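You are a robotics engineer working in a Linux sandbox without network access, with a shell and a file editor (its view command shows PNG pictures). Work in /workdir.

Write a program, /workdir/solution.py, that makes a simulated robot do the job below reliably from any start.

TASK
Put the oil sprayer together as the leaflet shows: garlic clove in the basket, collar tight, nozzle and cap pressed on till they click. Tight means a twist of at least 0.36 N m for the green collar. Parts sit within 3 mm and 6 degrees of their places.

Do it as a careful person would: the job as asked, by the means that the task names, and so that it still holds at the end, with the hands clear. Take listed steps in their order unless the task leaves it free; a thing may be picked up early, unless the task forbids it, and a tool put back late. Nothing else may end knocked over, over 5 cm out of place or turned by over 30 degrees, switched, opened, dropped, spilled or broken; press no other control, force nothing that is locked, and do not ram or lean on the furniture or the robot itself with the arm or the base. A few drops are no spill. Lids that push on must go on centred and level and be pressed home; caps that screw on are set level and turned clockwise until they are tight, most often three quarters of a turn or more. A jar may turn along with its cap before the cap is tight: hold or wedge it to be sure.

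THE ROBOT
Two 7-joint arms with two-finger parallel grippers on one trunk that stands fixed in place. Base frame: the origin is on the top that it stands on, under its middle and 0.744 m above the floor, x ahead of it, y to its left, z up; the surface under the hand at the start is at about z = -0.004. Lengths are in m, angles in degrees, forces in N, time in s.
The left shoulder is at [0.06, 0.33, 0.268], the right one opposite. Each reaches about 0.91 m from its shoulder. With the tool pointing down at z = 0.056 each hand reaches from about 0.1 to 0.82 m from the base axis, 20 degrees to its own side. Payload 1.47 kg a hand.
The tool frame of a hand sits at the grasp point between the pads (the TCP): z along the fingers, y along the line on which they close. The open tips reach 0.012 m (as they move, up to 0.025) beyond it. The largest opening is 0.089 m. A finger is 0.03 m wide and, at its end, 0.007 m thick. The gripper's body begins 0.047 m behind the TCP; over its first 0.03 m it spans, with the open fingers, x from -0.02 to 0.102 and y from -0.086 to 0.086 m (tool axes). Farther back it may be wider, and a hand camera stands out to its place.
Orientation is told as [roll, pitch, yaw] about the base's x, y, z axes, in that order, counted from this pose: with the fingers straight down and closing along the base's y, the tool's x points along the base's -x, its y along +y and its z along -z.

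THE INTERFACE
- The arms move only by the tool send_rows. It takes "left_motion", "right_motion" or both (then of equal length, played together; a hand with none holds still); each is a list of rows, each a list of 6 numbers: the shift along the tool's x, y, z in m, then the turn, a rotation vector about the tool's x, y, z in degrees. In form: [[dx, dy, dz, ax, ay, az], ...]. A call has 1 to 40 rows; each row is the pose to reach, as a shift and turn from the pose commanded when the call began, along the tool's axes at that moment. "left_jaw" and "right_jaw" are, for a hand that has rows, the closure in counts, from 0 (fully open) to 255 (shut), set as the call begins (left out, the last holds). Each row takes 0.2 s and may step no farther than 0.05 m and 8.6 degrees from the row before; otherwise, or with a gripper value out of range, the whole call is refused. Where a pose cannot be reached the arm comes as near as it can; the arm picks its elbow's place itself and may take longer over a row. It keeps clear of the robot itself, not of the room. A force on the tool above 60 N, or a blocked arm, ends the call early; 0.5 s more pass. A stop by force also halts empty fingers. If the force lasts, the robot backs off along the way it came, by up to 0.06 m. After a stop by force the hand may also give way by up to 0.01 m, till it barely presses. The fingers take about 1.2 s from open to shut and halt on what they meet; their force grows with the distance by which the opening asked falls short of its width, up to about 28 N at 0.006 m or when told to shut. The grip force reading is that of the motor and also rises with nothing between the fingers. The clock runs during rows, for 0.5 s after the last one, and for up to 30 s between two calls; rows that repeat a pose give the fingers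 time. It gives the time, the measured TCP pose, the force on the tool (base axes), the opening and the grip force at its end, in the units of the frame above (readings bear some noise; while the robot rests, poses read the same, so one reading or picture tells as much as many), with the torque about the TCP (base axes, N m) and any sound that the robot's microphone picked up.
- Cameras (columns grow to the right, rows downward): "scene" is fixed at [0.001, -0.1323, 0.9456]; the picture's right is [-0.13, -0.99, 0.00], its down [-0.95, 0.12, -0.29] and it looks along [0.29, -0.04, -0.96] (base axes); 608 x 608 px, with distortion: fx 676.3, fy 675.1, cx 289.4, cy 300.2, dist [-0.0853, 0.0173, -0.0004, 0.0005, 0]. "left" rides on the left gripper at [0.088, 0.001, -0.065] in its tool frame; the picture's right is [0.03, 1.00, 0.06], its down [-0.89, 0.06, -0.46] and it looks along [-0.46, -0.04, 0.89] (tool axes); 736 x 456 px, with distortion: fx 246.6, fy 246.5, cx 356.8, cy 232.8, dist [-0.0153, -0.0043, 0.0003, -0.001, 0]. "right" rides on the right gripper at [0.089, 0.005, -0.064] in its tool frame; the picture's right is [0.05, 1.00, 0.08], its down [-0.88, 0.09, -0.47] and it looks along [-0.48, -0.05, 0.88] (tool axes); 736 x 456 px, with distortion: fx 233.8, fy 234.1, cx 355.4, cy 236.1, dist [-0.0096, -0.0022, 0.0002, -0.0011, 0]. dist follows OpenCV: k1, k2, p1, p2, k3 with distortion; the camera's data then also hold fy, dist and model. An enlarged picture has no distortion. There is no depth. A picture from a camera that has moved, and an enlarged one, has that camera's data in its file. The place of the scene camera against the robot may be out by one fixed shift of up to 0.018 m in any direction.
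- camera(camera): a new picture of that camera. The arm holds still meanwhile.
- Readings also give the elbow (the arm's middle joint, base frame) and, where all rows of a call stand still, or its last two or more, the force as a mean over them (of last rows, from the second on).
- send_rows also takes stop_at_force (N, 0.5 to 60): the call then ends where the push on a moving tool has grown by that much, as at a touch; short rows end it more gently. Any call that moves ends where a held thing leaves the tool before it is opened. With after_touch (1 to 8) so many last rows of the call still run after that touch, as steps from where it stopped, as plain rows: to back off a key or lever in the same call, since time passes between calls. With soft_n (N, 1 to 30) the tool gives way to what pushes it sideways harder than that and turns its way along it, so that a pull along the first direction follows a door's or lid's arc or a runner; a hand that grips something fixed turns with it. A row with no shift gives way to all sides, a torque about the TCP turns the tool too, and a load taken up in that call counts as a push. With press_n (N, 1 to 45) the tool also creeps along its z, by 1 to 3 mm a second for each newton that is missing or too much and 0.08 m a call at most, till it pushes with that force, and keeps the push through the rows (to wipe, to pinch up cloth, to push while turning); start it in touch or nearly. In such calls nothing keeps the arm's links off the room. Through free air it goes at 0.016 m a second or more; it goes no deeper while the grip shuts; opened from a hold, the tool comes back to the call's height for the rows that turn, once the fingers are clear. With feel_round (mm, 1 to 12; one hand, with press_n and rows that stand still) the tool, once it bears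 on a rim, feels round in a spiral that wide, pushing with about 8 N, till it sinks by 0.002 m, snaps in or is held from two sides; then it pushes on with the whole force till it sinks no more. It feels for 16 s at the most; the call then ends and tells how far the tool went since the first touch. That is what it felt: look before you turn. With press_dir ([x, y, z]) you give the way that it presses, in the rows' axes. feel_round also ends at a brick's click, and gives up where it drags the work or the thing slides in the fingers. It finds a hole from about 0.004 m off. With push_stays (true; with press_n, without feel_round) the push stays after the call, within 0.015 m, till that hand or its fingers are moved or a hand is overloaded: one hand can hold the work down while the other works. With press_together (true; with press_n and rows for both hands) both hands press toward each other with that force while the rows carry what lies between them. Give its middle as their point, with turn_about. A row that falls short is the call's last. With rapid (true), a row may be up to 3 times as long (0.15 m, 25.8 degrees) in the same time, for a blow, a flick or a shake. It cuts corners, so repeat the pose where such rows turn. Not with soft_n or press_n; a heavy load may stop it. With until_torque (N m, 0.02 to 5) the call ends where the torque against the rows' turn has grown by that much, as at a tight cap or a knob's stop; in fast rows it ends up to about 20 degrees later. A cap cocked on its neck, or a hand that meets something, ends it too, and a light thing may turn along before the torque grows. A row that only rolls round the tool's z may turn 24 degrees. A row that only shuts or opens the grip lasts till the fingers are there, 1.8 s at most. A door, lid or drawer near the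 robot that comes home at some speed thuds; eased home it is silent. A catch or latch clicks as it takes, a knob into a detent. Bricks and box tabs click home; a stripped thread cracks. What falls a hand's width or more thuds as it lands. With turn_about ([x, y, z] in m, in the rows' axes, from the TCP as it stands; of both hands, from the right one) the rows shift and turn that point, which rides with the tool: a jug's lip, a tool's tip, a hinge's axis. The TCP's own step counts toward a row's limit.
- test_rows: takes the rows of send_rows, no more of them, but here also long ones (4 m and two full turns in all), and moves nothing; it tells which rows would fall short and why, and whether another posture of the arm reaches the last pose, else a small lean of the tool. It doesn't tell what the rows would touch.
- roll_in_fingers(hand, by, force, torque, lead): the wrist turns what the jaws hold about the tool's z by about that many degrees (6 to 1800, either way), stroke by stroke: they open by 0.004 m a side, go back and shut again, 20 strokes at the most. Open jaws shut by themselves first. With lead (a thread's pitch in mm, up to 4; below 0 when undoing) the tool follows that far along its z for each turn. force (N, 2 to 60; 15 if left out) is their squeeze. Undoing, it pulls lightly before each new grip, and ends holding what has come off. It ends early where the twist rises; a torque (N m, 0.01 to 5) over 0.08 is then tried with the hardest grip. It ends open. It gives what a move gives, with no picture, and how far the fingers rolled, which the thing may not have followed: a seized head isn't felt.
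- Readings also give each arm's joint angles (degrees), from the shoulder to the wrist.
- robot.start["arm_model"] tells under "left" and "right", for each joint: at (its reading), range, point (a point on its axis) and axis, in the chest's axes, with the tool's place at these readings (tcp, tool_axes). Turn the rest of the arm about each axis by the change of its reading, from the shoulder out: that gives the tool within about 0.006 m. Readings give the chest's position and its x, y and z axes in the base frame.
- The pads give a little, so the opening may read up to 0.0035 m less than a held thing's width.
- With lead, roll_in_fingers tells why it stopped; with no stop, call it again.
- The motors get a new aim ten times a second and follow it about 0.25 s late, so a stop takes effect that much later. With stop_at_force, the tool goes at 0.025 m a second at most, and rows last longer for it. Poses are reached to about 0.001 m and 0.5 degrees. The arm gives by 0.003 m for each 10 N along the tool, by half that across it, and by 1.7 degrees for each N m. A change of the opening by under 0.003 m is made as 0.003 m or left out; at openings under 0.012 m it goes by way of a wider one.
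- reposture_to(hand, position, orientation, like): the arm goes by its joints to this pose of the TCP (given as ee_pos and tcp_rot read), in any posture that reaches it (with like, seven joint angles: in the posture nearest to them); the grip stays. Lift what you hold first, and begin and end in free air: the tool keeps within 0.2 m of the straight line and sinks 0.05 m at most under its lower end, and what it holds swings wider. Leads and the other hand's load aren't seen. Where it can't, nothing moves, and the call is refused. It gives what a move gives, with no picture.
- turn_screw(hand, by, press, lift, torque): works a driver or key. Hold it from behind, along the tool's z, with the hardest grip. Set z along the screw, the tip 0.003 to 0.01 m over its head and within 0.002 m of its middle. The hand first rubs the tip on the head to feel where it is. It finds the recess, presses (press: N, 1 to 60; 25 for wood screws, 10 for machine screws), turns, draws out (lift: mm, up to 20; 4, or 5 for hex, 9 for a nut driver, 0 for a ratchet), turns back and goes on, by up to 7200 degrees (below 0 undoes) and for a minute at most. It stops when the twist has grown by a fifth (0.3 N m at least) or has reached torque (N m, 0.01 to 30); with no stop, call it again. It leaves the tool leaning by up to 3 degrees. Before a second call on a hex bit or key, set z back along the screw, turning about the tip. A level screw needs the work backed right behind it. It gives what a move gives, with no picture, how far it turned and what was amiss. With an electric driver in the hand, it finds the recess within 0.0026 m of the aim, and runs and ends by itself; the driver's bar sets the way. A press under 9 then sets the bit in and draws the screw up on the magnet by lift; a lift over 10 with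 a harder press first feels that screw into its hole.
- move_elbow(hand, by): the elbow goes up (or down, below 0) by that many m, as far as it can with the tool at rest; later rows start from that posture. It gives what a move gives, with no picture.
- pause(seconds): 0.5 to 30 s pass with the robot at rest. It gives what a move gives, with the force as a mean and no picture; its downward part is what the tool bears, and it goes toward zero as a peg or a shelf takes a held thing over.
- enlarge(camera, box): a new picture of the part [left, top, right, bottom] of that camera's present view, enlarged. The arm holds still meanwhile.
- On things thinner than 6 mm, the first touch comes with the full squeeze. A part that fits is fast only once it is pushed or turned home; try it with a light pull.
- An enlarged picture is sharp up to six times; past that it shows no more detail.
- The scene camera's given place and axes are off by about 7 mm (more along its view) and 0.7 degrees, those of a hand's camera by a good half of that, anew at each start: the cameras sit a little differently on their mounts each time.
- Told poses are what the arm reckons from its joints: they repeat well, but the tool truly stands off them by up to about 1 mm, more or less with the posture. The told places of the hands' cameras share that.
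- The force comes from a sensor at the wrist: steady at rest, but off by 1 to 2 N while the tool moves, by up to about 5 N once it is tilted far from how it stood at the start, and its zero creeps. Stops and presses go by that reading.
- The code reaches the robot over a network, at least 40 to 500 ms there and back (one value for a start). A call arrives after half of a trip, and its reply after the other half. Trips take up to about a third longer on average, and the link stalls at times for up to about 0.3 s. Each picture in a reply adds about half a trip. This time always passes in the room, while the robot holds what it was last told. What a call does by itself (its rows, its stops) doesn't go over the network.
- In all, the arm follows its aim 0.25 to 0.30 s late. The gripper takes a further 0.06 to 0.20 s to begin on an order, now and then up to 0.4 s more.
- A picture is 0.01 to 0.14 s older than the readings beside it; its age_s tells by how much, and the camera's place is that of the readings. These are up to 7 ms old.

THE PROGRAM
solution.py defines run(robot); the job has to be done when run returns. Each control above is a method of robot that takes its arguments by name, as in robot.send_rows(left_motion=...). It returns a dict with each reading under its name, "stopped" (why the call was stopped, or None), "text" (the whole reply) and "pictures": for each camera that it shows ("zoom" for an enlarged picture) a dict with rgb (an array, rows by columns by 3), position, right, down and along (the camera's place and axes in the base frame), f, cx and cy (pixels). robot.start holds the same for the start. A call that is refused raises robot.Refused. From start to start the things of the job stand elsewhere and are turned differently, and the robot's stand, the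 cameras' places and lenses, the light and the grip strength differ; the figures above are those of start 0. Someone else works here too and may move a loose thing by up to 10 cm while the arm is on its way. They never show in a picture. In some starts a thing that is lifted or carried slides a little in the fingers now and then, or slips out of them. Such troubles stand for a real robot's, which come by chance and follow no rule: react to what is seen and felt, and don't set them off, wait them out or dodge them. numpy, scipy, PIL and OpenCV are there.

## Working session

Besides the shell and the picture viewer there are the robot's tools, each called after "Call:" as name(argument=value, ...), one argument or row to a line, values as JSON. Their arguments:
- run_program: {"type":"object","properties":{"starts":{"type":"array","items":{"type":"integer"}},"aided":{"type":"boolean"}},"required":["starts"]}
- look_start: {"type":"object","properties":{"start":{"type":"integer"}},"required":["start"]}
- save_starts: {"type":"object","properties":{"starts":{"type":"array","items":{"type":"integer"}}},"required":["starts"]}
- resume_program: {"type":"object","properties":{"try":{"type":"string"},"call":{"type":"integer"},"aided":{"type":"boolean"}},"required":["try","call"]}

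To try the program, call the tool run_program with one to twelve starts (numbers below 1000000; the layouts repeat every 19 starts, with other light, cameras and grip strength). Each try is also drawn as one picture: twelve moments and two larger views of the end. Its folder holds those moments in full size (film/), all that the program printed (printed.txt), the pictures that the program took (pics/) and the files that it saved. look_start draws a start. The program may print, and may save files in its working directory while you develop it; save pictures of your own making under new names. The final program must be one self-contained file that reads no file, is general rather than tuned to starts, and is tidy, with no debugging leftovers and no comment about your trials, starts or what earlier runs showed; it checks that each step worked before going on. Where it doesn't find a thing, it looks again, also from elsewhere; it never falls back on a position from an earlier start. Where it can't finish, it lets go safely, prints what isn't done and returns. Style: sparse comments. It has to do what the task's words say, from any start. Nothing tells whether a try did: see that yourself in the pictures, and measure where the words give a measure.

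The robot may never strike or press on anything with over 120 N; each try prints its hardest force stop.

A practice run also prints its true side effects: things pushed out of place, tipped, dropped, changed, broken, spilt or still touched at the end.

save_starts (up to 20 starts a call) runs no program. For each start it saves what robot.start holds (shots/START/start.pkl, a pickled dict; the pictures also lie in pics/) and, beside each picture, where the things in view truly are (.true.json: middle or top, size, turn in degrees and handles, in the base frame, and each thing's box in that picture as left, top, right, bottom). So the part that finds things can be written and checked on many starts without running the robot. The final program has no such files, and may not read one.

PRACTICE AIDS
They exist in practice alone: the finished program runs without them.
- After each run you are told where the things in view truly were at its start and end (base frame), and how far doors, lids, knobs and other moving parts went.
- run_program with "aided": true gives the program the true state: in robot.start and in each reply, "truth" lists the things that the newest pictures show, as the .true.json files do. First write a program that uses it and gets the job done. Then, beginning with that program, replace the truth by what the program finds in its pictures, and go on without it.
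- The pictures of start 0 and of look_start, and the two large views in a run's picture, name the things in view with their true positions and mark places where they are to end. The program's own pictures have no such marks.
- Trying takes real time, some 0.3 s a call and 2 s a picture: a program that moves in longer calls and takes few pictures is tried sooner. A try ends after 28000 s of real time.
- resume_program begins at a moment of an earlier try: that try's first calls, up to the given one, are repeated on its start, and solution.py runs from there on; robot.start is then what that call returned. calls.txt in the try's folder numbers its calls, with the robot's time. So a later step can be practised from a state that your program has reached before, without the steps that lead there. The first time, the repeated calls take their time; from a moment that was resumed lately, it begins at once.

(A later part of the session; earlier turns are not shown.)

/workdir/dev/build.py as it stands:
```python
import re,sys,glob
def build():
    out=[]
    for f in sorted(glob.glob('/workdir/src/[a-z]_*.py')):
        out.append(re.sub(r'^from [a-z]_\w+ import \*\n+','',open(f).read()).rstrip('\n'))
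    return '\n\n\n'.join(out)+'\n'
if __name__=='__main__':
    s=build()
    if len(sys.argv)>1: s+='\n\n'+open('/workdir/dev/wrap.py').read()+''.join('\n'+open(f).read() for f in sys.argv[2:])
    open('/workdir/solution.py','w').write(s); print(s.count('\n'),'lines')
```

```bash
cd /workdir && for s in 57 59 61 62 63; do echo "== $s"; cut -c1-150 runs/029_start$s/notes.txt | grep -v -E " (confirm|STEP) " | awk '$1>85' | sed -E 's/ err\[[^]]*\]//g; s/ k[01]\.[0-9]+//g; s/ [0-9]+s / /' | head -34; done
```

```text
== 57
88 SURVEY table -0.0044 k 0.998 true -0.0040 1.000 missing [] pump tilt 73.2 (73)
94 examine seal tilt 0.2 (0) 0.6206
101 examine pump tilt 73.4 (73) 0.4331
103 grip -0.0036 [305.6 -231.2 28.5] h9 p0 s0
107 TROUBLE the fingers met something beside the pump
136 SURVEY table -0.0044 k 0.998 true -0.0040 1.000 missing [] pump tilt 73.5 (74)
144 examine pump tilt 73.5 (74) 0.4444
147 grip -0.0024 [305.1 -220.0 28.1] h359 p0 s0
151 TROUBLE the fingers met something beside the pump
180 SURVEY table -0.0044 k 0.998 true -0.0040 1.000 missing [] pump tilt 73.3 (74)
186 examine pump tilt 73.6 (74) 0.4575
189 grip -0.0022 [305.0 -220.2 28.1] h359 p0 s0
193 TROUBLE the fingers met something beside the pump
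222 SURVEY table -0.0044 k 0.998 true -0.0040 1.000 missing [] pump tilt 73.3 (74)
228 examine pump tilt 73.4 (74) 0.4634
231 grip -0.0016 [305.0 -220.2 27.9] h359 p0 s0
235 TROUBLE the fingers met something beside the pump
264 SURVEY table -0.0044 k 0.998 true -0.0040 1.000 missing [] pump tilt 73.3 (74)
272 examine pump tilt 73.6 (74) 0.4582
275 grip -0.0019 [305.1 -220.3 27.6] h359 p0 s0
279 TROUBLE the fingers met something beside the pump
308 SURVEY table -0.0044 k 0.998 true -0.0040 1.000 missing [] pump tilt 73.6 (74)
314 examine pump tilt 73.7 (74) 0.4592
317 grip -0.0022 [305.1 -220.1 28.1] h359 p0 s0
321 TROUBLE the fingers met something beside the pump
324 END bottle t0 basket t0 seal t0 pump t74 collar t0 nozzle t0 cap t0
== 59
91 SURVEY table -0.0022 k 0.954 true -0.0030 0.966 missing ['clove'] seal tilt 0.0 (180)
97 examine bottle tilt 0.0 (0) 0.5368
104 examine seal tilt 179.9 (180) 0.6068
106 grip 0.025 [236.5 -53.1 23.0] h420 p0 s0
111 carry 0.025 [200.1 -39.9 28.3] h60 p-0 s0
114 held seal tilt 178.6 (180) 0.5455 moved[-0.3 0.2 -1.3]
129 examine seal tilt 179.7 (180) 0.573
131 grip 0.025 [200.3 -39.7 22.8] h420 p0 s0
136 carry 0.025 [200.3 -39.5 27.7] h60 p0 s0
139 held seal tilt 178.0 (179) 0.577 moved[-0.4 0.3 -0.8]
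153 examine seal tilt 179.7 (180) 0.5825
155 grip 0.025 [201.1 -39.7 22.9] h60 p0 s0
160 carry 0.025 [199.8 -40.3 27.8] h60 p0 s0
163 held seal tilt 178.0 (180) 0.5566 moved[-0.4 0.6 -0.9]
175 examine seal tilt 179.9 (180) 0.588
177 grip 0.025 [200.5 -39.5 23.2] h60 p0 s0
182 carry 0.025 [199.9 -40.2 28.2] h60 p0 s0
185 held seal tilt 178.1 (180) 0.5671 moved[-0.4 0.3 -0.8]
190 TROUBLE the seal does not stand up
219 SURVEY table -0.0022 k 0.954 true -0.0030 0.966 missing ['clove'] seal tilt 179.2 (180)
227 examine seal tilt 179.8 (180) 0.5572
229 grip 0.025 [200.0 -39.7 23.5] h420 p0 s0
234 carry 0.025 [200.0 -40.1 28.0] h60 p0 s0
237 held seal tilt 177.9 (180) 0.5665 moved[-0.4 0.4 -1.1]
252 examine seal tilt 179.7 (180) 0.5624
254 grip 0.025 [200.6 -40.7 23.7] h420 p0 s0
259 carry 0.025 [200.0 -40.0 28.6] h60 p0 s0
262 held seal tilt 178.1 (180) 0.5544 moved[-0.4 0.5 -1.4]
277 examine seal tilt 179.7 (180) 0.5397
279 grip 0.025 [201.4 -39.4 23.2] h60 p0 s0
284 carry 0.025 [199.9 -40.1 28.2] h60 p-0 s0
287 held seal tilt 178.1 (180) 0.5594 moved[-0.4 0.6 -0.8]
299 examine seal tilt 179.8 (180) 0.5417
301 grip 0.025 [200.8 -40.1 23.7] h60 p0 s0
== 61
92 SURVEY table -0.0005 k 1.010 true 0.0000 1.017 missing [] basket tilt 88.1 (88) nozzle tilt 90.2 (90) err[-1.0 
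98 examine basket tilt 87.9 (88) 0.4457
100 grip -0.0025 [422.5 -117.9 33.3] h64 p0 s0
105 carry 0.025 [176.1 -48.0 37.1] h64 p0 s0
109 held basket tilt 95.9 (88) 0.3243 moved[-0.3 -0.3 -1.3]
124 examine basket tilt 89.1 (88) 0.3943
126 grip 0.025 [175.7 -47.4 31.5] h64 p0 s0
131 carry 0.025 [176.5 -47.3 37.3] h64 p-0 s0
134 held basket tilt 89.2 (88) 0.2955 moved[0.3 0.1 2.4]
149 examine basket tilt 89.9 (88) 0.376
151 grip 0.025 [175.6 -47.4 31.2] h63 p0 s0
157 carry 0.025 [176.1 -48.0 38.1] h64 p-0 s0
160 held basket tilt 89.1 (88) 0.3056 moved[0.5 0.3 2.6]
175 examine basket tilt 89.7 (88) 0.3882
177 grip 0.025 [176.7 -46.9 31.0] h64 p0 s0
182 carry 0.025 [176.4 -47.5 37.8] h64 p0 s0
185 held basket tilt 89.5 (88) 0.3193 moved[0.4 -0.1 2.2]
190 TROUBLE the basket does not stand up
219 SURVEY table -0.0005 k 1.010 true 0.0000 1.017 missing [] basket tilt 89.6 (88) nozzle tilt 90.1 (90) err[-1
228 examine basket tilt 87.9 (88) 0.4213
230 grip -0.0011 [176.3 -45.5 31.8] h64 p0 s0
235 carry 0.01726 [351.6 -302.1 37.1] h374 p0 s0
239 held basket tilt 88.6 (88) 0.3466 moved[0.0 0.0 0.7]
251 examine basket tilt 88.2 (88) 0.4485
253 grip 0.01701 [351.6 -302.2 32.2] h14 p0 s0
258 carry 0.01745 [351.9 -302.1 37.3] h14 p0 s0
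261 held basket tilt 87.7 (88) 0.3332 moved[0.1 -0.2 1.2]
273 examine basket tilt 88.2 (88) 0.4313
275 grip 0.01726 [351.7 -301.6 32.2] h14 p0 s0
280 carry 0.01784 [351.6 -302.1 37.3] h14 p0 s0
283 held basket tilt 87.8 (88) 0.3498 moved[0.1 -0.2 1.2]
296 examine basket tilt 88.1 (88) 0.4041
298 grip 0.01711 [352.0 -301.4 32.0] h14 p0 s0
303 carry 0.01746 [351.5 -302.2 37.2] h14 p-0 s0
== 62
93 SURVEY table -0.0056 k 1.037 true -0.0050 1.042 missing [] collar tilt 179.5 (180) cap tilt 90.0 (90) err[-0.6
99 examine bottle tilt 0.1 (0) 0.5282
107 examine collar tilt 179.9 (180) 0.5737
109 grip 0.025 [314.0 -697.5 22.3] h300 p-30 s90
114 carry 0.025 [322.3 -587.0 31.7] h260 p60 s0
117 held collar tilt 90.0 (90) 0.615 moved[-0.8 0.0 0.3]
134 examine collar tilt 90.3 (90) 0.5601
137 grip 0.025 [319.2 -610.1 27.7] h-100 p-35 s90
142 carry 0.025 [321.1 -593.5 24.8] h-100 p55 s0
146 held collar tilt 0.2 (0) 0.488 moved[0.5 0.2 -0.1]
161 examine collar tilt 0.1 (0) 0.5484
168 examine nozzle tilt 0.0 (0) 0.5866
175 examine cap tilt 89.9 (90) 0.5243
179 TROUBLE the right hand fell short of its goal
208 SURVEY table -0.0056 k 1.037 true -0.0050 1.042 missing [] cap tilt 89.6 (90)
216 examine cap tilt 90.0 (90) 0.5173
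218 grip 0.008762 [325.0 -361.3 29.0] h24 p-5 s0
223 carry 0.025 [279.0 -419.7 33.2] h344 p-5 s0
226 held cap tilt 90.9 (108) 0.2552 moved[-0.9 1.5 -8.0]
228 carry 0.01921 [379.2 -481.4 41.4] h-16 p-4 s0
229 TROUBLE the part slipped out of the fingers
259 SURVEY table -0.0056 k 1.037 true -0.0050 1.042 missing [] cap tilt 88.4 (90)
265 examine cap tilt 89.9 (90) 0.4744
267 grip 0.009677 [267.1 -418.5 28.4] h345 p-5 s0
272 carry 0.01953 [378.6 -459.6 33.9] h-15 p-5 s0
275 held cap tilt 89.9 (90) 0.4867 moved[-0.2 -0.2 0.5]
287 examine cap tilt 89.9 (90) 0.5149
289 grip 0.025 [378.5 -459.9 28.2] h345 p0 s0
294 carry 0.025 [377.5 -459.3 33.9] h-15 p0 s0
297 held cap tilt 89.9 (90) 0.5669 moved[-0.5 0.1 0.3]
309 examine cap tilt 89.8 (90) 0.5214
311 grip 0.025 [378.8 -460.1 28.2] h345 p0 s0
316 carry 0.025 [377.4 -459.3 33.6] h-16 p-0 s0
319 held cap tilt 89.8 (90) 0.5707 moved[-0.4 0.1 -0.1]
== 63
94 SURVEY table -0.0086 k 0.989 true -0.0080 0.992 missing [] bottle tilt 89.8 (0) seal tilt 0.0 (0) err[-7
100 examine bottle tilt 90.1 (0) 0.4641
102 grip -0.0004 [129.1 -8.8 29.1] h83 p-35 s90
107 carry 0.025 [182.2 -69.4 63.5] h103 p55 s0
111 held bottle tilt 0.4 (0) 0.4754 moved[-0.7 0.1 0.2]
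113 carry 0.025 [271.9 -425.1 63.4] h393 p55 s0
118 TROUBLE the right hand fell short of its goal
118 carry 0.025 [271.9 -425.1 63.4] h393 p55 s0
123 held bottle tilt 0.8 (0) 0.4468 moved[-0.2 0.1 -1.0]
157 SURVEY table -0.0086 k 0.989 true -0.0080 0.992 missing [] bottle tilt 0.3 (0) seal tilt 179.8 (0) err[-73
165 examine bottle tilt 0.1 (0) 0.4963
175 examine seal tilt 180.0 (0) 0.5431
177 grip 0.01239 [296.0 70.4 17.7] h520 p-5 s0
182 TROUBLE the fingers missed the seal
212 SURVEY table -0.0086 k 0.989 true -0.0080 0.992 missing [] bottle tilt 0.0 (0) seal tilt 0.0 (0) err[-88.6
221 examine seal tilt 179.9 (0) 0.5491
223 grip 0.005782 [290.2 88.5 16.6] h480 p0 s0
228 carry 0.025 [219.6 -159.3 21.8] h120 p0 s0
232 held seal tilt 178.6 (0) 0.6095 moved[-0.3 0.3 0.6]
248 examine seal tilt 179.8 (0) 0.552
250 grip 0.025 [219.9 -159.5 16.6] h40 p0 s0
255 carry 0.025 [220.6 -159.5 22.7] h40 p0 s0
256 TROUBLE the part slipped out of the fingers
286 SURVEY table -0.0086 k 0.989 true -0.0080 0.992 missing [] bottle tilt 0.0 (0) seal tilt 0.0 (0) err[157.6
292 examine seal tilt 179.8 (0) 0.5569
294 grip 0.025 [219.8 -157.7 16.8] h40 p0 s0
299 TROUBLE the fingers missed the seal
329 SURVEY table -0.0086 k 0.989 true -0.0080 0.992 missing [] bottle tilt 0.0 (0) seal tilt 0.0 (0) err[153.9
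337 examine seal tilt 179.7 (0) 0.5502
339 grip 0.025 [220.8 -154.1 16.8] h40 p0 s0
344 carry 0.025 [220.8 -159.4 24.9] h40 p-0 s0
345 TROUBLE the part slipped out of the fingers
375 SURVEY table -0.0086 k 0.989 true -0.0080 0.992 missing [] bottle tilt 0.0 (0) seal tilt 0.0 (0) err[153.7
381 examine seal tilt 179.8 (0) 0.5518
```

```bash
cd /workdir && python dev/build.py dev
```

```text
1677 lines
```

Call:
run_program(
  starts=[70,71,72,73,74,75,76,77,78,79,80,81],
  aided=true,
)

```text
start 70: the program ran to its end; ended at 654 s after 311 calls; force stops 0; side effects: none; picture: runs/030_start70/film.png
truly, at the start (base frame, m): garlic oil bottle middle [0.21, -0.275, 0.052], turned 2.0 degrees; infuser basket middle [0.372, -0.152, 0.047], turned 156.0 degrees; peeled garlic clove middle [0.303, -0.41, -0.001], turned 133.0 degrees; blue seal middle [0.213, -0.133, -0.003], turned -64.0 degrees; white pump middle [0.232, -0.371, 0.028], turned 8.0 degrees; green collar middle [0.351, -0.333, 0.008], turned -100.0 degrees; green nozzle middle [0.209, -0.438, 0.0], turned 78.0 degrees; steel cap middle [0.295, -0.487, 0.012], turned -55.0 degrees; threaded spindle middle [0.365, -0.04, 0.049], turned 78.0 degrees; spindle holder middle [0.365, -0.04, 0.007], turned -102.0 degrees; pasta press leaflet middle [0.523, 0.125, 0.119], turned -92.0 degrees; red hand grip middle [0.338, 0.054, -0.001], turned -114.0 degrees; black thumb nut middle [0.26, -0.008, 0.0], turned 80.0 degrees; oil sprayer leaflet middle [0.507, -0.341, 0.119], turned -91.0 degrees; bronze washer middle [0.223, -0.05, -0.006], turned -97.0 degrees; pump holder middle [0.293, -0.191, 0.003], turned -92.0 degrees
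truly, at the end (base frame, m): garlic oil bottle middle [0.21, -0.275, 0.052], turned 2.0 degrees; infuser basket middle [0.28, -0.6, 0.047], turned 136.0 degrees; peeled garlic clove middle [0.303, -0.41, -0.001], turned 133.0 degrees; blue seal middle [0.213, -0.133, -0.003], turned -64.0 degrees; white pump middle [0.232, -0.371, 0.028], turned 8.0 degrees; green collar middle [0.351, -0.333, 0.008], turned -100.0 degrees; green nozzle middle [0.209, -0.438, 0.0], turned 78.0 degrees; steel cap middle [0.295, -0.487, 0.012], turned -55.0 degrees; oil sprayer leaflet middle [0.507, -0.341, 0.119], turned -91.0 degrees; gas ring leaflet middle [0.484, -0.764, 0.119], turned -92.0 degrees; white piston middle [0.171, 0.388, 0.006], turned -65.0 degrees; fettuccine die middle [0.161, 0.314, -0.001], turned -53.0 degrees; pasta press stand middle [0.282, 0.202, 0.031], turned -103.0 degrees; pump holder middle [0.293, -0.191, 0.003], turned -92.0 degrees

start 71: the program ran to its end; ended at 508 s after 278 calls; force stops 0; side effects: none; picture: runs/030_start71/film.png
truly, at the start (base frame, m): garlic oil bottle middle [0.245, -0.177, 0.057], turned -150.0 degrees; infuser basket middle [0.388, -0.252, 0.052], turned -16.0 degrees; peeled garlic clove middle [0.356, -0.473, 0.004], turned 178.0 degrees; blue seal middle [0.385, -0.315, 0.003], turned -56.0 degrees; white pump middle [0.234, -0.073, 0.033], turned -39.0 degrees; green collar middle [0.286, -0.352, 0.013], turned -94.0 degrees; green nozzle middle [0.226, -0.367, 0.006], turned -156.0 degrees; steel cap middle [0.202, -0.444, 0.017], turned -106.0 degrees; threaded spindle middle [0.373, 0.003, 0.052], turned 103.0 degrees; oil sprayer leaflet middle [0.526, -0.3, 0.129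], turned -96.0 degrees; spindle holder middle [0.373, 0.003, 0.012], turned -77.0 degrees; black thumb nut middle [0.297, -0.017, 0.006], turned 108.0 degrees; bronze press head middle [0.287, 0.084, 0.011], turned 92.0 degrees; bronze washer middle [0.245, 0.013, -0.001], turned -95.0 degrees; pump holder middle [0.336, -0.144, 0.008], turned -97.0 degrees; gas ring leaflet middle [0.47, -0.773, 0.129], turned -91.0 degrees
truly, at the end (base frame, m): garlic oil bottle middle [0.244, -0.176, 0.057], turned -152.0 degrees; infuser basket middle [0.244, -0.175, 0.066], turned -16.0 degrees; peeled garlic clove middle [0.245, -0.177, 0.023], turned -165.0 degrees; blue seal middle [0.244, -0.175, 0.12], turned 111.0 degrees; white pump middle [0.244, -0.176, 0.121], turned -41.0 degrees; green collar middle [0.244, -0.176, 0.123], turned 111.0 degrees; green nozzle middle [0.244, -0.176, 0.157], turned -156.0 degrees; steel cap middle [0.244, -0.176, 0.153], turned -108.0 degrees; threaded spindle middle [0.373, 0.003, 0.052], turned 103.0 degrees; bronze press head middle [0.287, 0.084, 0.011], turned 92.0 degrees; spindle holder middle [0.373, 0.003, 0.012], turned -77.0 degrees; red hand grip middle [0.413, 0.094, 0.004], turned -75.0 degrees; black thumb nut middle [0.297, -0.017, 0.006], turned 108.0 degrees; bronze washer middle [0.245, 0.013, -0.001], turned -95.0 degrees; pasta press stand middle [0.326, 0.223, 0.039], turned -91.0 degrees; pasta press leaflet middle [0.572, 0.142, 0.129], turned -95.0 degrees

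start 72: the program ran to its end; ended at 495 s after 253 calls; force stops 0; side effects: none; picture: runs/030_start72/film.png
truly, at the start (base frame, m): garlic oil bottle middle [0.301, -0.407, 0.047], turned 88.0 degrees; infuser basket middle [0.388, -0.354, 0.042], turned -158.0 degrees; peeled garlic clove middle [0.294, -0.151, -0.002], turned 90.0 degrees; blue seal middle [0.304, -0.321, -0.004], turned -66.0 degrees; white pump middle [0.444, -0.199, 0.029], turned 173.0 degrees; green collar middle [0.317, -0.507, 0.006], turned 33.0 degrees; green nozzle middle [0.443, -0.566, -0.001], turned -146.0 degrees; steel cap middle [0.431, -0.415, 0.01], turned 84.0 degrees; threaded spindle middle [0.44, -0.114, 0.05], turned 89.0 degrees; pasta press leaflet middle [0.628, 0.059, 0.117], turned -91.0 degrees; red hand grip middle [0.469, -0.03, -0.002], turned -45.0 degrees; spindle holder middle [0.44, -0.114, 0.007], turned -91.0 degrees; pasta press stand middle [0.399, 0.11, 0.03], turned -54.0 degrees; bronze press head middle [0.339, -0.032, 0.006], turned 96.0 degrees; black thumb nut middle [0.373, -0.142, 0.0], turned 77.0 degrees; bronze washer middle [0.311, -0.104, -0.006], turned -89.0 degrees
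truly, at the end (base frame, m): garlic oil bottle middle [0.302, -0.407, 0.047], turned 86.0 degrees; infuser basket middle [0.301, -0.407, 0.055], turned -161.0 degrees; peeled garlic clove middle [0.3, -0.409, 0.015], turned -16.0 degrees; blue seal middle [0.302, -0.407, 0.105], turned -68.0 degrees; white pump middle [0.302, -0.407, 0.106], turned 141.0 degrees; green collar middle [0.302, -0.407, 0.108], turned -1.0 degrees; green nozzle middle [0.302, -0.407, 0.139], turned -146.0 degrees; steel cap middle [0.302, -0.407, 0.135], turned 84.0 degrees; pasta press stand middle [0.399, 0.11, 0.03], turned -54.0 degrees; bronze press head middle [0.339, -0.032, 0.006], turned 96.0 degrees; threaded spindle middle [0.44, -0.114, 0.05], turned 89.0 degrees; fettuccine die middle [0.347, 0.235, -0.001], turned -90.0 degrees; red hand grip middle [0.469, -0.03, -0.002], turned -45.0 degrees; bronze washer middle [0.311, -0.104, -0.006], turned -89.0 degrees; spindle holder middle [0.44, -0.114, 0.007], turned -91.0 degrees; black thumb nut middle [0.373, -0.142, 0.0], turned 77.0 degrees

start 73: the program ran to its end; ended at 483 s after 262 calls; force stops 0; side effects: none; picture: runs/030_start73/film.png
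truly, at the start (base frame, m): garlic oil bottle middle [0.271, -0.215, 0.059], turned -105.0 degrees; infuser basket middle [0.263, -0.125, 0.054], turned 88.0 degrees; peeled garlic clove middle [0.453, -0.258, 0.006], turned -60.0 degrees; blue seal middle [0.323, -0.328, 0.005], turned -111.0 degrees; white pump middle [0.434, -0.143, 0.035], turned 71.0 degrees; green collar middle [0.303, -0.419, 0.015], turned -102.0 degrees; green nozzle middle [0.332, -0.487, 0.008], turned -164.0 degrees; steel cap middle [0.383, -0.463, 0.019], turned 88.0 degrees; threaded spindle middle [0.398, -0.048, 0.059], turned 89.0 degrees; spindle holder middle [0.398, -0.048, 0.015], turned -91.0 degrees; pasta press leaflet middle [0.566, 0.128, 0.132], turned -94.0 degrees; black thumb nut middle [0.33, -0.014, 0.008], turned 92.0 degrees; oil sprayer leaflet middle [0.577, -0.315, 0.132], turned -92.0 degrees; red hand grip middle [0.401, 0.045, 0.006], turned -106.0 degrees; pump holder middle [0.363, -0.176, 0.028], turned -66.0 degrees; bronze press head middle [0.292, 0.044, 0.014], turned 89.0 degrees
truly, at the end (base frame, m): garlic oil bottle middle [0.273, -0.217, 0.059], turned -106.0 degrees; infuser basket middle [0.273, -0.217, 0.068], turned 102.0 degrees; peeled garlic clove middle [0.272, -0.217, 0.025], turned -32.0 degrees; blue seal middle [0.273, -0.217, 0.122], turned -103.0 degrees; white pump middle [0.272, -0.217, 0.123], turned 68.0 degrees; green collar middle [0.273, -0.217, 0.125], turned -107.0 degrees; green nozzle middle [0.272, -0.217, 0.158], turned -164.0 degrees; steel cap middle [0.273, -0.217, 0.155], turned 87.0 degrees; threaded spindle middle [0.398, -0.048, 0.059], turned 89.0 degrees; bronze press head middle [0.292, 0.044,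 0.014], turned 89.0 degrees; pasta press stand middle [0.332, 0.173, 0.037], turned -91.0 degrees; black thumb nut middle [0.33, -0.014, 0.008], turned 92.0 degrees; red hand grip middle [0.401, 0.045, 0.006], turned -106.0 degrees; spindle holder middle [0.398, -0.048, 0.015], turned -91.0 degrees; pasta press leaflet middle [0.566, 0.128, 0.132], turned -94.0 degrees; bronze washer middle [0.274, -0.049, 0.002], turned -96.0 degrees

start 74: the program ran to its end; ended at 528 s after 273 calls; force stops 0; side effects: none; picture: runs/030_start74/film.png
truly, at the start (base frame, m): garlic oil bottle middle [0.281, -0.15, 0.057], turned 48.0 degrees; infuser basket middle [0.255, -0.35, 0.051], turned 94.0 degrees; peeled garlic clove middle [0.383, -0.366, 0.005], turned 13.0 degrees; blue seal middle [0.444, -0.136, 0.003], turned 179.0 degrees; white pump middle [0.452, -0.343, 0.033], turned 32.0 degrees; green collar middle [0.359, -0.46, 0.014], turned -172.0 degrees; green nozzle middle [0.269, -0.273, 0.006], turned 59.0 degrees; steel cap middle [0.309, -0.415, 0.017], turned -115.0 degrees; threaded spindle middle [0.412, -0.018, 0.053], turned 68.0 degrees; spindle holder middle [0.412, -0.018, 0.013], turned -112.0 degrees; black thumb nut middle [0.341, 0.004, 0.006], turned 60.0 degrees; red hand grip middle [0.404, 0.081, 0.005], turned -117.0 degrees; bronze washer middle [0.291, -0.051, 0.0], turned -43.0 degrees; pasta press leaflet middle [0.575, 0.166, 0.131], turned -88.0 degrees; bronze press head middle [0.279, 0.086, 0.012], turned 103.0 degrees; pump holder middle [0.367, -0.176, 0.009], turned -91.0 degrees
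truly, at the end (base frame, m): garlic oil bottle middle [0.283, -0.146, 0.057], turned 47.0 degrees; infuser basket middle [0.282, -0.146, 0.065], turned 136.0 degrees; peeled garlic clove middle [0.281, -0.144, 0.023], turned 7.0 degrees; blue seal middle [0.282, -0.146, 0.118], turned 158.0 degrees; white pump middle [0.282, -0.146, 0.119], turned 31.0 degrees; green collar middle [0.283, -0.146, 0.122], turned 41.0 degrees; green nozzle middle [0.282, -0.146, 0.154], turned 52.0 degrees; steel cap middle [0.283, -0.146, 0.151], turned -115.0 degrees; threaded spindle middle [0.412, -0.018, 0.053], turned 68.0 degrees; bronze press head middle [0.279, 0.086, 0.012], turned 103.0 degrees; black thumb nut middle [0.341, 0.004, 0.006], turned 60.0 degrees; red hand grip middle [0.404, 0.081, 0.005], turned -117.0 degrees; pasta press stand middle [0.37, 0.199, 0.038], turned -89.0 degrees; spindle holder middle [0.412, -0.018, 0.013], turned -112.0 degrees; bronze washer middle [0.291, -0.051, 0.0], turned -43.0 degrees; pasta press leaflet middle [0.575, 0.166, 0.131], turned -88.0 degrees

start 75: the program ran to its end; ended at 634 s after 260 calls; force stops 0; side effects: none; picture: runs/030_start75/film.png
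truly, at the start (base frame, m): garlic oil bottle middle [0.404, -0.522, 0.057], turned -87.0 degrees; infuser basket middle [0.452, -0.314, 0.052], turned -39.0 degrees; peeled garlic clove middle [0.499, -0.41, 0.005], turned 120.0 degrees; blue seal middle [0.463, -0.151, 0.004], turned 73.0 degrees; white pump middle [0.475, -0.223, 0.034], turned 97.0 degrees; green collar middle [0.27, -0.485, 0.014], turned 130.0 degrees; green nozzle middle [0.317, -0.429, 0.007], turned 77.0 degrees; steel cap middle [0.271, -0.346, 0.018], turned -90.0 degrees; threaded spindle middle [0.43, -0.053, 0.053], turned 109.0 degrees; pasta press leaflet middle [0.569, 0.158, 0.123], turned -84.0 degrees; spindle holder middle [0.43, -0.053, 0.013], turned -71.0 degrees; red hand grip middle [0.401, 0.057, 0.006], turned -62.0 degrees; black thumb nut middle [0.324, -0.013, 0.007], turned 73.0 degrees; bronze press head middle [0.287, 0.04, 0.012], turned 96.0 degrees; pump holder middle [0.378, -0.18, 0.009], turned -71.0 degrees; bronze washer middle [0.287, -0.058, 0.001], turned -74.0 degrees
truly, at the end (base frame, m): garlic oil bottle middle [0.361, -0.36, 0.057], turned -67.0 degrees; infuser basket middle [0.361, -0.36, 0.066], turned -41.0 degrees; peeled garlic clove middle [0.511, -0.416, 0.005], turned 174.0 degrees; blue seal middle [0.463, -0.151, 0.004], turned 73.0 degrees; white pump middle [0.475, -0.223, 0.034], turned 97.0 degrees; green collar middle [0.27, -0.485, 0.014], turned 130.0 degrees; green nozzle middle [0.317, -0.429, 0.007], turned 77.0 degrees; steel cap middle [0.271, -0.346, 0.018], turned -90.0 degrees; white piston middle [0.234, 0.396, 0.013], turned -44.0 degrees; fettuccine die middle [0.282, 0.335, 0.006], turned -43.0 degrees;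 pasta press stand middle [0.333, 0.162, 0.042], turned -46.0 degrees; oil sprayer leaflet middle [0.62, -0.29, 0.123], turned -83.0 degrees; gas ring leaflet middle [0.648, -0.742, 0.123], turned -75.0 degrees

start 76: the program ran to its end; ended at 665 s after 344 calls; force stops 0; side effects: none; picture: runs/030_start76/film.png
truly, at the start (base frame, m): garlic oil bottle middle [0.246, -0.009, 0.055], turned 112.0 degrees; infuser basket middle [0.225, -0.135, 0.049], turned 9.0 degrees; peeled garlic clove middle [0.364, -0.38, 0.003], turned -146.0 degrees; blue seal middle [0.25, -0.31, 0.001], turned -92.0 degrees; white pump middle [0.308, -0.199, 0.031], turned -4.0 degrees; green collar middle [0.332, -0.261, 0.012], turned 171.0 degrees; green nozzle middle [0.44, 0.006, 0.004], turned 148.0 degrees; steel cap middle [0.2, -0.405, 0.015], turned -159.0 degrees; threaded spindle middle [0.403, 0.063, 0.054], turned 116.0 degrees; oil sprayer leaflet middle [0.54, -0.242, 0.12], turned -95.0 degrees; gas ring leaflet middle [0.48, -0.672, 0.12], turned -96.0 degrees; pasta press leaflet middle [0.569, 0.204, 0.12], turned -89.0 degrees; spindle holder middle [0.403, 0.063, 0.011], turned -64.0 degrees; black thumb nut middle [0.326, 0.05, 0.005], turned 100.0 degrees; red hand grip middle [0.378, 0.15, 0.003], turned -95.0 degrees; pump holder middle [0.372, -0.103, 0.007], turned -113.0 degrees
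truly, at the end (base frame, m): garlic oil bottle middle [0.282, -0.12, 0.055], turned 91.0 degrees; infuser basket middle [0.282, -0.12, 0.063], turned 17.0 degrees; peeled garlic clove middle [0.282, -0.119, 0.021], turned -153.0 degrees; blue seal middle [0.283, -0.119, 0.116], turned -95.0 degrees; white pump middle [0.282, -0.119, 0.117], turned -10.0 degrees; green collar middle [0.282, -0.12, 0.119], turned -77.0 degrees; green nozzle middle [0.282, -0.119, 0.151], turned 147.0 degrees; steel cap middle [0.282, -0.12, 0.148], turned -158.0 degrees; threaded spindle middle [0.403, 0.063, 0.054], turned 116.0 degrees; black thumb nut middle [0.326, 0.05, 0.005], turned 100.0 degrees; spindle holder middle [0.403, 0.063, 0.011], turned -64.0 degrees; bronze press head middle [0.269, 0.141, 0.01], turned 96.0 degrees; gas ring leaflet middle [0.48, -0.672, 0.12], turned -96.0 degrees; red hand grip middle [0.378, 0.15, 0.003], turned -95.0 degrees; bronze washer middle [0.219, 0.057, -0.002], turned -116.0 degrees; pasta press stand middle [0.337, 0.285, 0.037], turned -95.0 degrees

start 77: the program ran to its end; ended at 575 s after 286 calls; force stops 0; side effects: none; picture: runs/030_start77/film.png
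truly, at the start (base frame, m): garlic oil bottle middle [0.225, -0.156, 0.052], turned -124.0 degrees; infuser basket middle [0.402, -0.119, 0.047], turned 106.0 degrees; peeled garlic clove middle [0.286, -0.246, 0.003], turned 137.0 degrees; blue seal middle [0.405, -0.044, 0.002], turned -99.0 degrees; white pump middle [0.357, -0.356, 0.03], turned 167.0 degrees; green collar middle [0.344, -0.192, 0.011], turned 172.0 degrees; green nozzle middle [0.263, -0.332, 0.004], turned 124.0 degrees; steel cap middle [0.359, -0.275, 0.015], turned -104.0 degrees; threaded spindle middle [0.377, 0.038, 0.053], turned 47.0 degrees; spindle holder middle [0.377, 0.038, 0.012], turned -133.0 degrees; pump holder middle [0.29, -0.092, 0.007], turned -74.0 degrees; oil sprayer leaflet middle [0.54, -0.218, 0.135], turned -93.0 degrees; black thumb nut middle [0.281, 0.051, 0.005], turned 93.0 degrees; red hand grip middle [0.375, 0.137, 0.003], turned -55.0 degrees; bronze press head middle [0.263, 0.129, 0.011], turned 117.0 degrees; bronze washer middle [0.223, 0.059, -0.001], turned -122.0 degrees
truly, at the end (base frame, m): garlic oil bottle middle [0.226, -0.156, 0.052], turned -129.0 degrees; infuser basket middle [0.226, -0.156, 0.06], turned 113.0 degrees; peeled garlic clove middle [0.227, -0.157, 0.02], turned 64.0 degrees; blue seal middle [0.226, -0.156, 0.11], turned -121.0 degrees; white pump middle [0.226, -0.155, 0.11], turned 164.0 degrees; green collar middle [0.226, -0.156, 0.113], turned -74.0 degrees; green nozzle middle [0.226, -0.155, 0.143], turned 123.0 degrees; steel cap middle [0.226, -0.156, 0.14], turned -103.0 degrees; threaded spindle middle [0.377, 0.038, 0.053], turned 47.0 degrees; spindle holder middle [0.377, 0.038, 0.012], turned -133.0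 degrees; black thumb nut middle [0.281, 0.051, 0.005], turned 93.0 degrees; bronze press head middle [0.263, 0.129, 0.011], turned 117.0 degrees; gas ring leaflet middle [0.485, -0.666, 0.135], turned -96.0 degrees; red hand grip middle [0.375, 0.137, 0.003], turned -55.0 degrees; bronze washer middle [0.223, 0.059, -0.001], turned -122.0 degrees; pasta press stand middle [0.294, 0.269, 0.036], turned -94.0 degrees

start 78: the program ran to its end; ended at 673 s after 314 calls; force stops 0; side effects: none; picture: runs/030_start78/film.png
truly, at the start (base frame, m): garlic oil bottle middle [0.274, -0.29, 0.054], turned -97.0 degrees; infuser basket middle [0.425, -0.178, 0.049], turned 86.0 degrees; peeled garlic clove middle [0.336, -0.257, 0.004], turned 153.0 degrees; blue seal middle [0.289, -0.107, 0.002], turned -108.0 degrees; white pump middle [0.427, -0.4, 0.031], turned 11.0 degrees; green collar middle [0.428, -0.307, 0.013], turned 107.0 degrees; green nozzle middle [0.287, -0.176, 0.005], turned -38.0 degrees; steel cap middle [0.31, -0.344, 0.016], turned -18.0 degrees; threaded spindle middle [0.382, -0.022, 0.057], turned 110.0 degrees; spindle holder middle [0.382, -0.022, 0.013], turned -70.0 degrees; black thumb nut middle [0.316, -0.044, 0.006], turned 69.0 degrees; bronze washer middle [0.295, 0.017, 0.0], turned -117.0 degrees; pump holder middle [0.366, -0.155, 0.008], turned -87.0 degrees; red hand grip middle [0.386, 0.097, 0.004], turned -128.0 degrees; bronze press head middle [0.277, 0.081, 0.012], turned 93.0 degrees; pasta press leaflet middle [0.567, 0.179, 0.121], turned -87.0 degrees
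truly, at the end (base frame, m): garlic oil bottle middle [0.276, -0.29, 0.054], turned -97.0 degrees; infuser basket middle [0.276, -0.291, 0.062], turned 86.0 degrees; peeled garlic clove middle [0.276, -0.296, 0.024], turned -138.0 degrees; blue seal middle [0.276, -0.291, 0.114], turned -117.0 degrees; white pump middle [0.535, -0.475, 0.014], turned 45.0 degrees; green collar middle [0.428, -0.307, 0.013], turned 107.0 degrees; green nozzle middle [0.287, -0.176, 0.005], turned -38.0 degrees; steel cap middle [0.31, -0.344, 0.016], turned -18.0 degrees; white piston middle [0.283, 0.432, 0.013], turned -107.0 degrees; fettuccine die middle [0.224, 0.328, 0.005], turned -86.0 degrees; pasta press stand middle [0.309, 0.212, 0.036], turned -87.0 degrees; gas ring leaflet middle [0.609, -0.71, 0.121], turned -88.0 degrees; pasta press leaflet middle [0.567, 0.179, 0.121], turned -87.0 degrees; oil sprayer leaflet middle [0.578, -0.235, 0.121], turned -83.0 degrees

start 79: the program ran to its end; ended at 482 s after 252 calls; force stops 0; side effects: none; picture: runs/030_start79/film.png
truly, at the start (base frame, m): garlic oil bottle middle [0.235, -0.237, 0.052], turned 99.0 degrees; infuser basket middle [0.28, -0.062, 0.046], turned 75.0 degrees; peeled garlic clove middle [0.27, -0.316, 0.003], turned -24.0 degrees; blue seal middle [0.295, -0.266, 0.001], turned 105.0 degrees; white pump middle [0.355, -0.262, 0.03], turned 161.0 degrees; green collar middle [0.393, -0.332, 0.011], turned -14.0 degrees; green nozzle middle [0.388, -0.398, 0.004], turned -42.0 degrees; steel cap middle [0.249, -0.448, 0.015], turned 89.0 degrees; threaded spindle middle [0.413, 0.014, 0.052], turned 67.0 degrees; spindle holder middle [0.413, 0.014, 0.011],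 turned -113.0 degrees; oil sprayer leaflet middle [0.562, -0.262, 0.135], turned -93.0 degrees; pasta press leaflet middle [0.588, 0.187, 0.135], turned -93.0 degrees; black thumb nut middle [0.347, 0.05, 0.005], turned 73.0 degrees; red hand grip middle [0.406, 0.11, 0.004], turned -95.0 degrees; pump holder middle [0.388, -0.139, 0.007], turned -104.0 degrees; bronze press head middle [0.3, 0.106, 0.01], turned 93.0 degrees
truly, at the end (base frame, m): garlic oil bottle middle [0.236, -0.242, 0.052], turned 97.0 degrees; infuser basket middle [0.236, -0.242, 0.059], turned 51.0 degrees; peeled garlic clove middle [0.235, -0.242, 0.02], turned 9.0 degrees; blue seal middle [0.236, -0.242, 0.109], turned 106.0 degrees; white pump middle [0.236, -0.242, 0.11], turned 175.0 degrees; green collar middle [0.236, -0.242, 0.112], turned 81.0 degrees; green nozzle middle [0.236, -0.242, 0.142], turned -32.0 degrees; steel cap middle [0.236, -0.242, 0.139], turned 89.0 degrees; threaded spindle middle [0.413, 0.014, 0.052], turned 67.0 degrees; bronze press head middle [0.3, 0.106, 0.01], turned 93.0 degrees; black thumb nut middle [0.347, 0.05, 0.005], turned 73.0 degrees; red hand grip middle [0.406, 0.11, 0.004], turned -95.0 degrees; spindle holder middle [0.413, 0.014, 0.011], turned -113.0 degrees; bronze washer middle [0.272, 0.018, -0.001], turned -123.0 degrees; pasta press stand middle [0.335, 0.257, 0.039], turned -95.0 degrees; gas ring leaflet middle [0.537, -0.702, 0.135], turned -93.0 degrees

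start 80: the program ran to its end; ended at 561 s after 316 calls; force stops 0; side effects: none; picture: runs/030_start80/film.png
truly, at the start (base frame, m): garlic oil bottle middle [0.213, -0.194, 0.06], turned 109.0 degrees; infuser basket middle [0.409, -0.057, 0.054], turned 155.0 degrees; peeled garlic clove middle [0.27, -0.069, 0.007], turned 5.0 degrees; blue seal middle [0.326, -0.394, 0.005], turned 176.0 degrees; white pump middle [0.397, -0.185, 0.036], turned 45.0 degrees; green collar middle [0.188, -0.261, 0.016], turned 32.0 degrees; green nozzle middle [0.319, -0.317, 0.008], turned -168.0 degrees; steel cap middle [0.334, -0.245, 0.02], turned 94.0 degrees; gas ring leaflet middle [0.497, -0.639, 0.136], turned -92.0 degrees; oil sprayer leaflet middle [0.55, -0.194, 0.136], turned -95.0 degrees; threaded spindle middle [0.396, 0.109, 0.058], turned 98.0 degrees; pump holder middle [0.345, -0.052, 0.011], turned -95.0 degrees; spindle holder middle [0.396, 0.109, 0.015], turned -82.0 degrees; black thumb nut middle [0.327, 0.091, 0.009], turned 102.0 degrees; bronze washer middle [0.274, 0.085, 0.002], turned -111.0 degrees; bronze press head middle [0.315, 0.181, 0.014], turned 59.0 degrees
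truly, at the end (base frame, m): garlic oil bottle middle [0.217, -0.159, 0.06], turned 106.0 degrees; infuser basket middle [0.217, -0.159, 0.068], turned 152.0 degrees; peeled garlic clove middle [0.215, -0.157, 0.025], turned -2.0 degrees; blue seal middle [0.216, -0.159, 0.122], turned -154.0 degrees; white pump middle [0.216, -0.159, 0.123], turned 46.0 degrees; green collar middle [0.217, -0.159, 0.126], turned -48.0 degrees; green nozzle middle [0.216, -0.159, 0.159], turned -170.0 degrees; steel cap middle [0.217, -0.159, 0.155], turned 115.0 degrees; threaded spindle middle [0.396, 0.109, 0.058], turned 98.0 degrees; black thumb nut middle [0.327, 0.091, 0.009], turned 102.0 degrees; gas ring leaflet middle [0.497, -0.639, 0.136], turned -92.0 degrees; spindle holder middle [0.396, 0.109, 0.015], turned -82.0 degrees; bronze washer middle [0.274, 0.085, 0.002], turned -111.0 degrees; bronze press head middle [0.315, 0.181, 0.014], turned 59.0 degrees; pump holder middle [0.345, -0.052, 0.011], turned -95.0 degrees; red hand grip middle [0.409, 0.199, 0.006], turned -118.0 degrees

start 81: the program ran to its end; ended at 667 s after 332 calls; force stops 0; side effects: none; picture: runs/030_start81/film.png
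truly, at the start (base frame, m): garlic oil bottle middle [0.216, -0.291, 0.056], turned -94.0 degrees; infuser basket middle [0.332, -0.26, 0.05], turned -130.0 degrees; peeled garlic clove middle [0.409, -0.164, 0.002], turned 38.0 degrees; blue seal middle [0.229, -0.142, 0.0], turned -98.0 degrees; white pump middle [0.412, -0.35, 0.031], turned -139.0 degrees; green collar middle [0.237, -0.4, 0.011], turned 127.0 degrees; green nozzle middle [0.26, -0.483, 0.003], turned -104.0 degrees; steel cap middle [0.318, -0.355, 0.015], turned -8.0 degrees; threaded spindle middle [0.33, 0.01, 0.047], turned 101.0 degrees; spindle holder middle [0.33, 0.01, 0.009], turned -79.0 degrees; pump holder middle [0.333, -0.132, 0.006], turned -91.0 degrees; oil sprayer leaflet middle [0.552, -0.247, 0.133], turned -84.0 degrees; black thumb nut middle [0.267, 0.01, 0.003], turned 96.0 degrees; bronze washer middle [0.235, -0.045, -0.003], turned -58.0 degrees; red hand grip middle [0.313, 0.095, 0.002], turned -84.0 degrees; pasta press leaflet middle [0.506, 0.2, 0.133], turned -84.0 degrees
truly, at the end (base frame, m): garlic oil bottle middle [0.259, -0.197, 0.056], turned -96.0 degrees; infuser basket middle [0.26, -0.197, 0.065], turned -111.0 degrees; peeled garlic clove middle [0.26, -0.194, 0.024], turned 107.0 degrees; blue seal middle [0.26, -0.197, 0.12], turned -110.0 degrees; white pump middle [0.26, -0.197, 0.121], turned -61.0 degrees; green collar middle [0.259, -0.197, 0.123], turned -82.0 degrees; green nozzle middle [0.26, -0.197, 0.158], turned -104.0 degrees; steel cap middle [0.259, -0.197, 0.153], turned -1.0 degrees; white piston middle [0.245, 0.386, 0.01], turned -140.0 degrees; gas ring leaflet middle [0.596, -0.685, 0.133], turned -84.0 degrees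; pasta press stand middle [0.3, 0.242, 0.036], turned -81.0 degrees; pasta press leaflet middle [0.506, 0.2, 0.133], turned -84.0 degrees; fettuccine die middle [0.16, 0.385, 0.003], turned -98.0 degrees; oil sprayer leaflet middle [0.552, -0.247, 0.133], turned -84.0 degrees
```

```bash
cd /workdir; cat > dev/sum.sh <<'E'
#!/bin/bash
# sum.sh 030
for d in /workdir/runs/$1_*; do echo "== ${d##*start}: $(grep -E "TROUBLE|END|Error" $d/notes.txt | sed -E 's/ [0-9]+s TROUBLE the/:/; s/\[[^]]*\] t[0-9]+//g' | cut -c1-120 | tr '\n' '|')"; done
E
chmod +x dev/sum.sh; dev/sum.sh 030; cat > dev/nt.sh <<'E'
#!/bin/bash
# nt.sh run from to
awk -v a=${2:-0} -v b=${3:-9999} '$1+0>=a && $1+0<=b' /workdir/runs/$1/notes.txt | sed -E 's/ k[01]\.[0-9]+//g; s/ [0-9]+s / /' | cut -c1-${4:-170}
E
chmod +x dev/nt.sh; dev/nt.sh 030_start70 0 150; dev/nt.sh 030_start75 0 170
```

```text
== 70: 38: basket cannot be brought to its place|90: basket cannot be brought to its place|143: basket cannot be brought to its place|196: basket cannot be brought to its place|247: basket cannot be brought to its place|299: basket cannot be brought to its place|311 1013s END bas BAD clo BAD sea BAD pum BAD col BAD noz BAD cap BAD [] 654.2|
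== 71: 278 1254s END bas clo sea pum col noz cap ['snap'] 508.0|
== 72: 253 1160s END bas clo sea pum col noz cap ['snap'] 495.3|
== 73: 262 1167s END bas clo sea pum col noz cap ['snap'] 482.9|
== 74: 273 1334s END bas clo sea pum col noz cap ['snap'] 528.0|
== 75: 78: part slipped out of the fingers|114: fingers met something beside the clove|151: fingers met something beside the clove|186: fingers met something beside the clove|221: fingers met something beside the clove|258: fingers met something beside the clove|260 761s END bas clo BAD sea BAD pum BAD col BAD noz BAD cap BAD [] 633.4|
== 76: 142: collar is no longer where it was|344 1408s END bas clo sea pum col noz cap ['snap'] 664.6|
== 77: 286 1470s END bas clo sea pum col noz cap ['snap'] 574.8|
== 78: 103: pump is no longer where it was|144: fingers met something beside the pump|187: fingers met something beside the pump|228: fingers met something beside the pump|269: fingers met something beside the pump|312: fingers met something beside the pump|314 1018s END bas clo sea pum BAD col BAD noz BAD cap BAD [] 672.8|
== 79: 252 1138s END bas clo sea pum col noz cap ['snap'] 481.8|
== 80: 316 1311s END bas clo sea pum col noz cap ['snap'] 561.2|
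== 81: 260: part slipped out of the fingers|332 1379s END bas clo sea pum col noz cap ['snap'] 666.6|
29 SURVEY table -0.0094 k 1.029 true -0.0080 1.025 missing []
29 STEP place_bottle
29 STEP install basket
33 grip 0.02346 [373.0 -151.3 117.1] h30 p0 s0
34 confirm basket tilt 0.0 (0) err[1.2 0.3 -0.4] 0.6189
36 confirm basket tilt 0.0 (0) err[1.2 0.0 -0.4] 0.5376
38 TROUBLE the basket cannot be brought to its place
38 carry 0.025 [180.0 -540.2 119.7] h30 p-0 s0
43 held basket tilt 0.5 (0) err[-0.3 0.3 -0.5] 0.5015 moved[-0.2 0.4 -0.4]
77 SURVEY table -0.0094 k 1.029 true -0.0080 1.025 missing []
77 STEP install basket
83 examine basket tilt 0.1 (0) err[-0.1 0.0 -0.6] 0.4592
85 grip 0.01568 [180.9 -540.2 116.8] h-30 p0 s0
86 confirm basket tilt 0.1 (0) err[0.1 -0.1 -0.7] 0.5531
88 confirm basket tilt 0.1 (0) err[0.1 -0.4 -0.7] 0.5099
90 TROUBLE the basket cannot be brought to its place
90 carry 0.025 [280.0 -599.7 119.9] h310 p0 s0
94 held basket tilt 0.6 (0) err[-0.1 0.2 -0.5] 0.403 moved[-0.2 -0.3 -0.1]
128 SURVEY table -0.0094 k 1.029 true -0.0080 1.025 missing []
128 STEP install basket
136 examine basket tilt 0.1 (0) err[0.1 -0.2 -0.6] 0.4482
138 grip 0.025 [280.3 -600.0 116.8] h-50 p0 s0
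139 confirm basket tilt 0.1 (0) err[0.4 0.3 -0.7] 0.5288
141 confirm basket tilt 0.1 (0) err[0.1 0.1 -0.6] 0.4921
143 TROUBLE the basket cannot be brought to its place
143 carry 0.025 [280.7 -600.1 120.3] h-50 p0 s0
146 held basket tilt 0.5 (1) err[-0.6 0.2 -0.6] 0.4422 moved[-0.1 -0.2 0.1]
29 SURVEY table -0.0017 k 0.998 true -0.0020 1.000 missing []
29 STEP place_bottle
31 grip 0.025 [404.4 -522.2 125.8] h-30 p0 s0
32 confirm bottle tilt 0.0 (0) err[0.7 0.3 0.6] 0.5785
34 confirm bottle tilt 0.0 (0) err[0.8 0.2 0.6] 0.5578
36 carry 0.025 [359.9 -360.4 129.5] h-10 p0 s0
39 held bottle tilt 0.6 (0) err[-0.0 0.7 0.3] 0.6266 moved[0.3 0.5 0.2]
51 examine bottle tilt 0.1 (0) err[-0.5 -0.5 0.1] 0.6136
51 STEP install basket
53 grip 0.025 [453.2 -314.3 121.2] h0 p0 s0
54 confirm basket tilt 0.0 (0) err[1.5 0.0 -0.1] 0.667
56 confirm basket tilt 0.0 (0) err[1.5 -0.2 -0.1] 0.6222
58 carry 0.025 [361.0 -360.3 139.1] h0 p0 s0
62 confirm bottle tilt 0.1 (0) err[1.0 -0.1 0.5] 0.6556
63 held basket tilt 0.5 (0) err[0.7 0.6 0.4] 0.5584 moved[-0.1 0.1 0.0]
65 lowered basket tilt 0.5 (0) err[1.0 -0.1 0.3] 0.004508 (0, 0)
69 inspect basket tilt 0.9 (0) err[1.4 1.0 0.3] 0.546 moved[1.5 0.3 0.5]
69 STEP install clove
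72 grip 0.01348 [493.2 -402.1 29.4] h-49 p24 s0
73 confirm clove tilt 90.0 (0) err[0.4 1.4 1.8] 0.424
75 confirm clove tilt 90.0 (0) err[0.7 1.1 1.8] 0.3952
77 carry 0.025 [353.6 -355.9 151.7] h-23 p24 s0
78 TROUBLE the part slipped out of the fingers
108 SURVEY table -0.0017 k 0.998 true -0.0020 1.000 missing []
108 STEP install clove
110 grip -0.0056 [511.8 -416.5 25.7] h7 p0 s0
111 confirm clove tilt 90.0 (0) err[2.5 -0.3 1.5] 0.4529
113 confirm clove tilt 90.0 (0) err[2.8 0.0 1.4] 0.373
114 TROUBLE the fingers met something beside the clove
143 SURVEY table -0.0017 k 0.998 true -0.0020 1.000 missing []
143 STEP install clove
147 grip -0.0056 [512.1 -416.0 25.7] h5 p0 s0
148 confirm clove tilt 90.0 (0) err[2.0 -0.2 1.5] 0.4383
150 confirm clove tilt 90.0 (0) err[2.4 0.0 1.4] 0.3926
151 TROUBLE the fingers met something beside the clove
```

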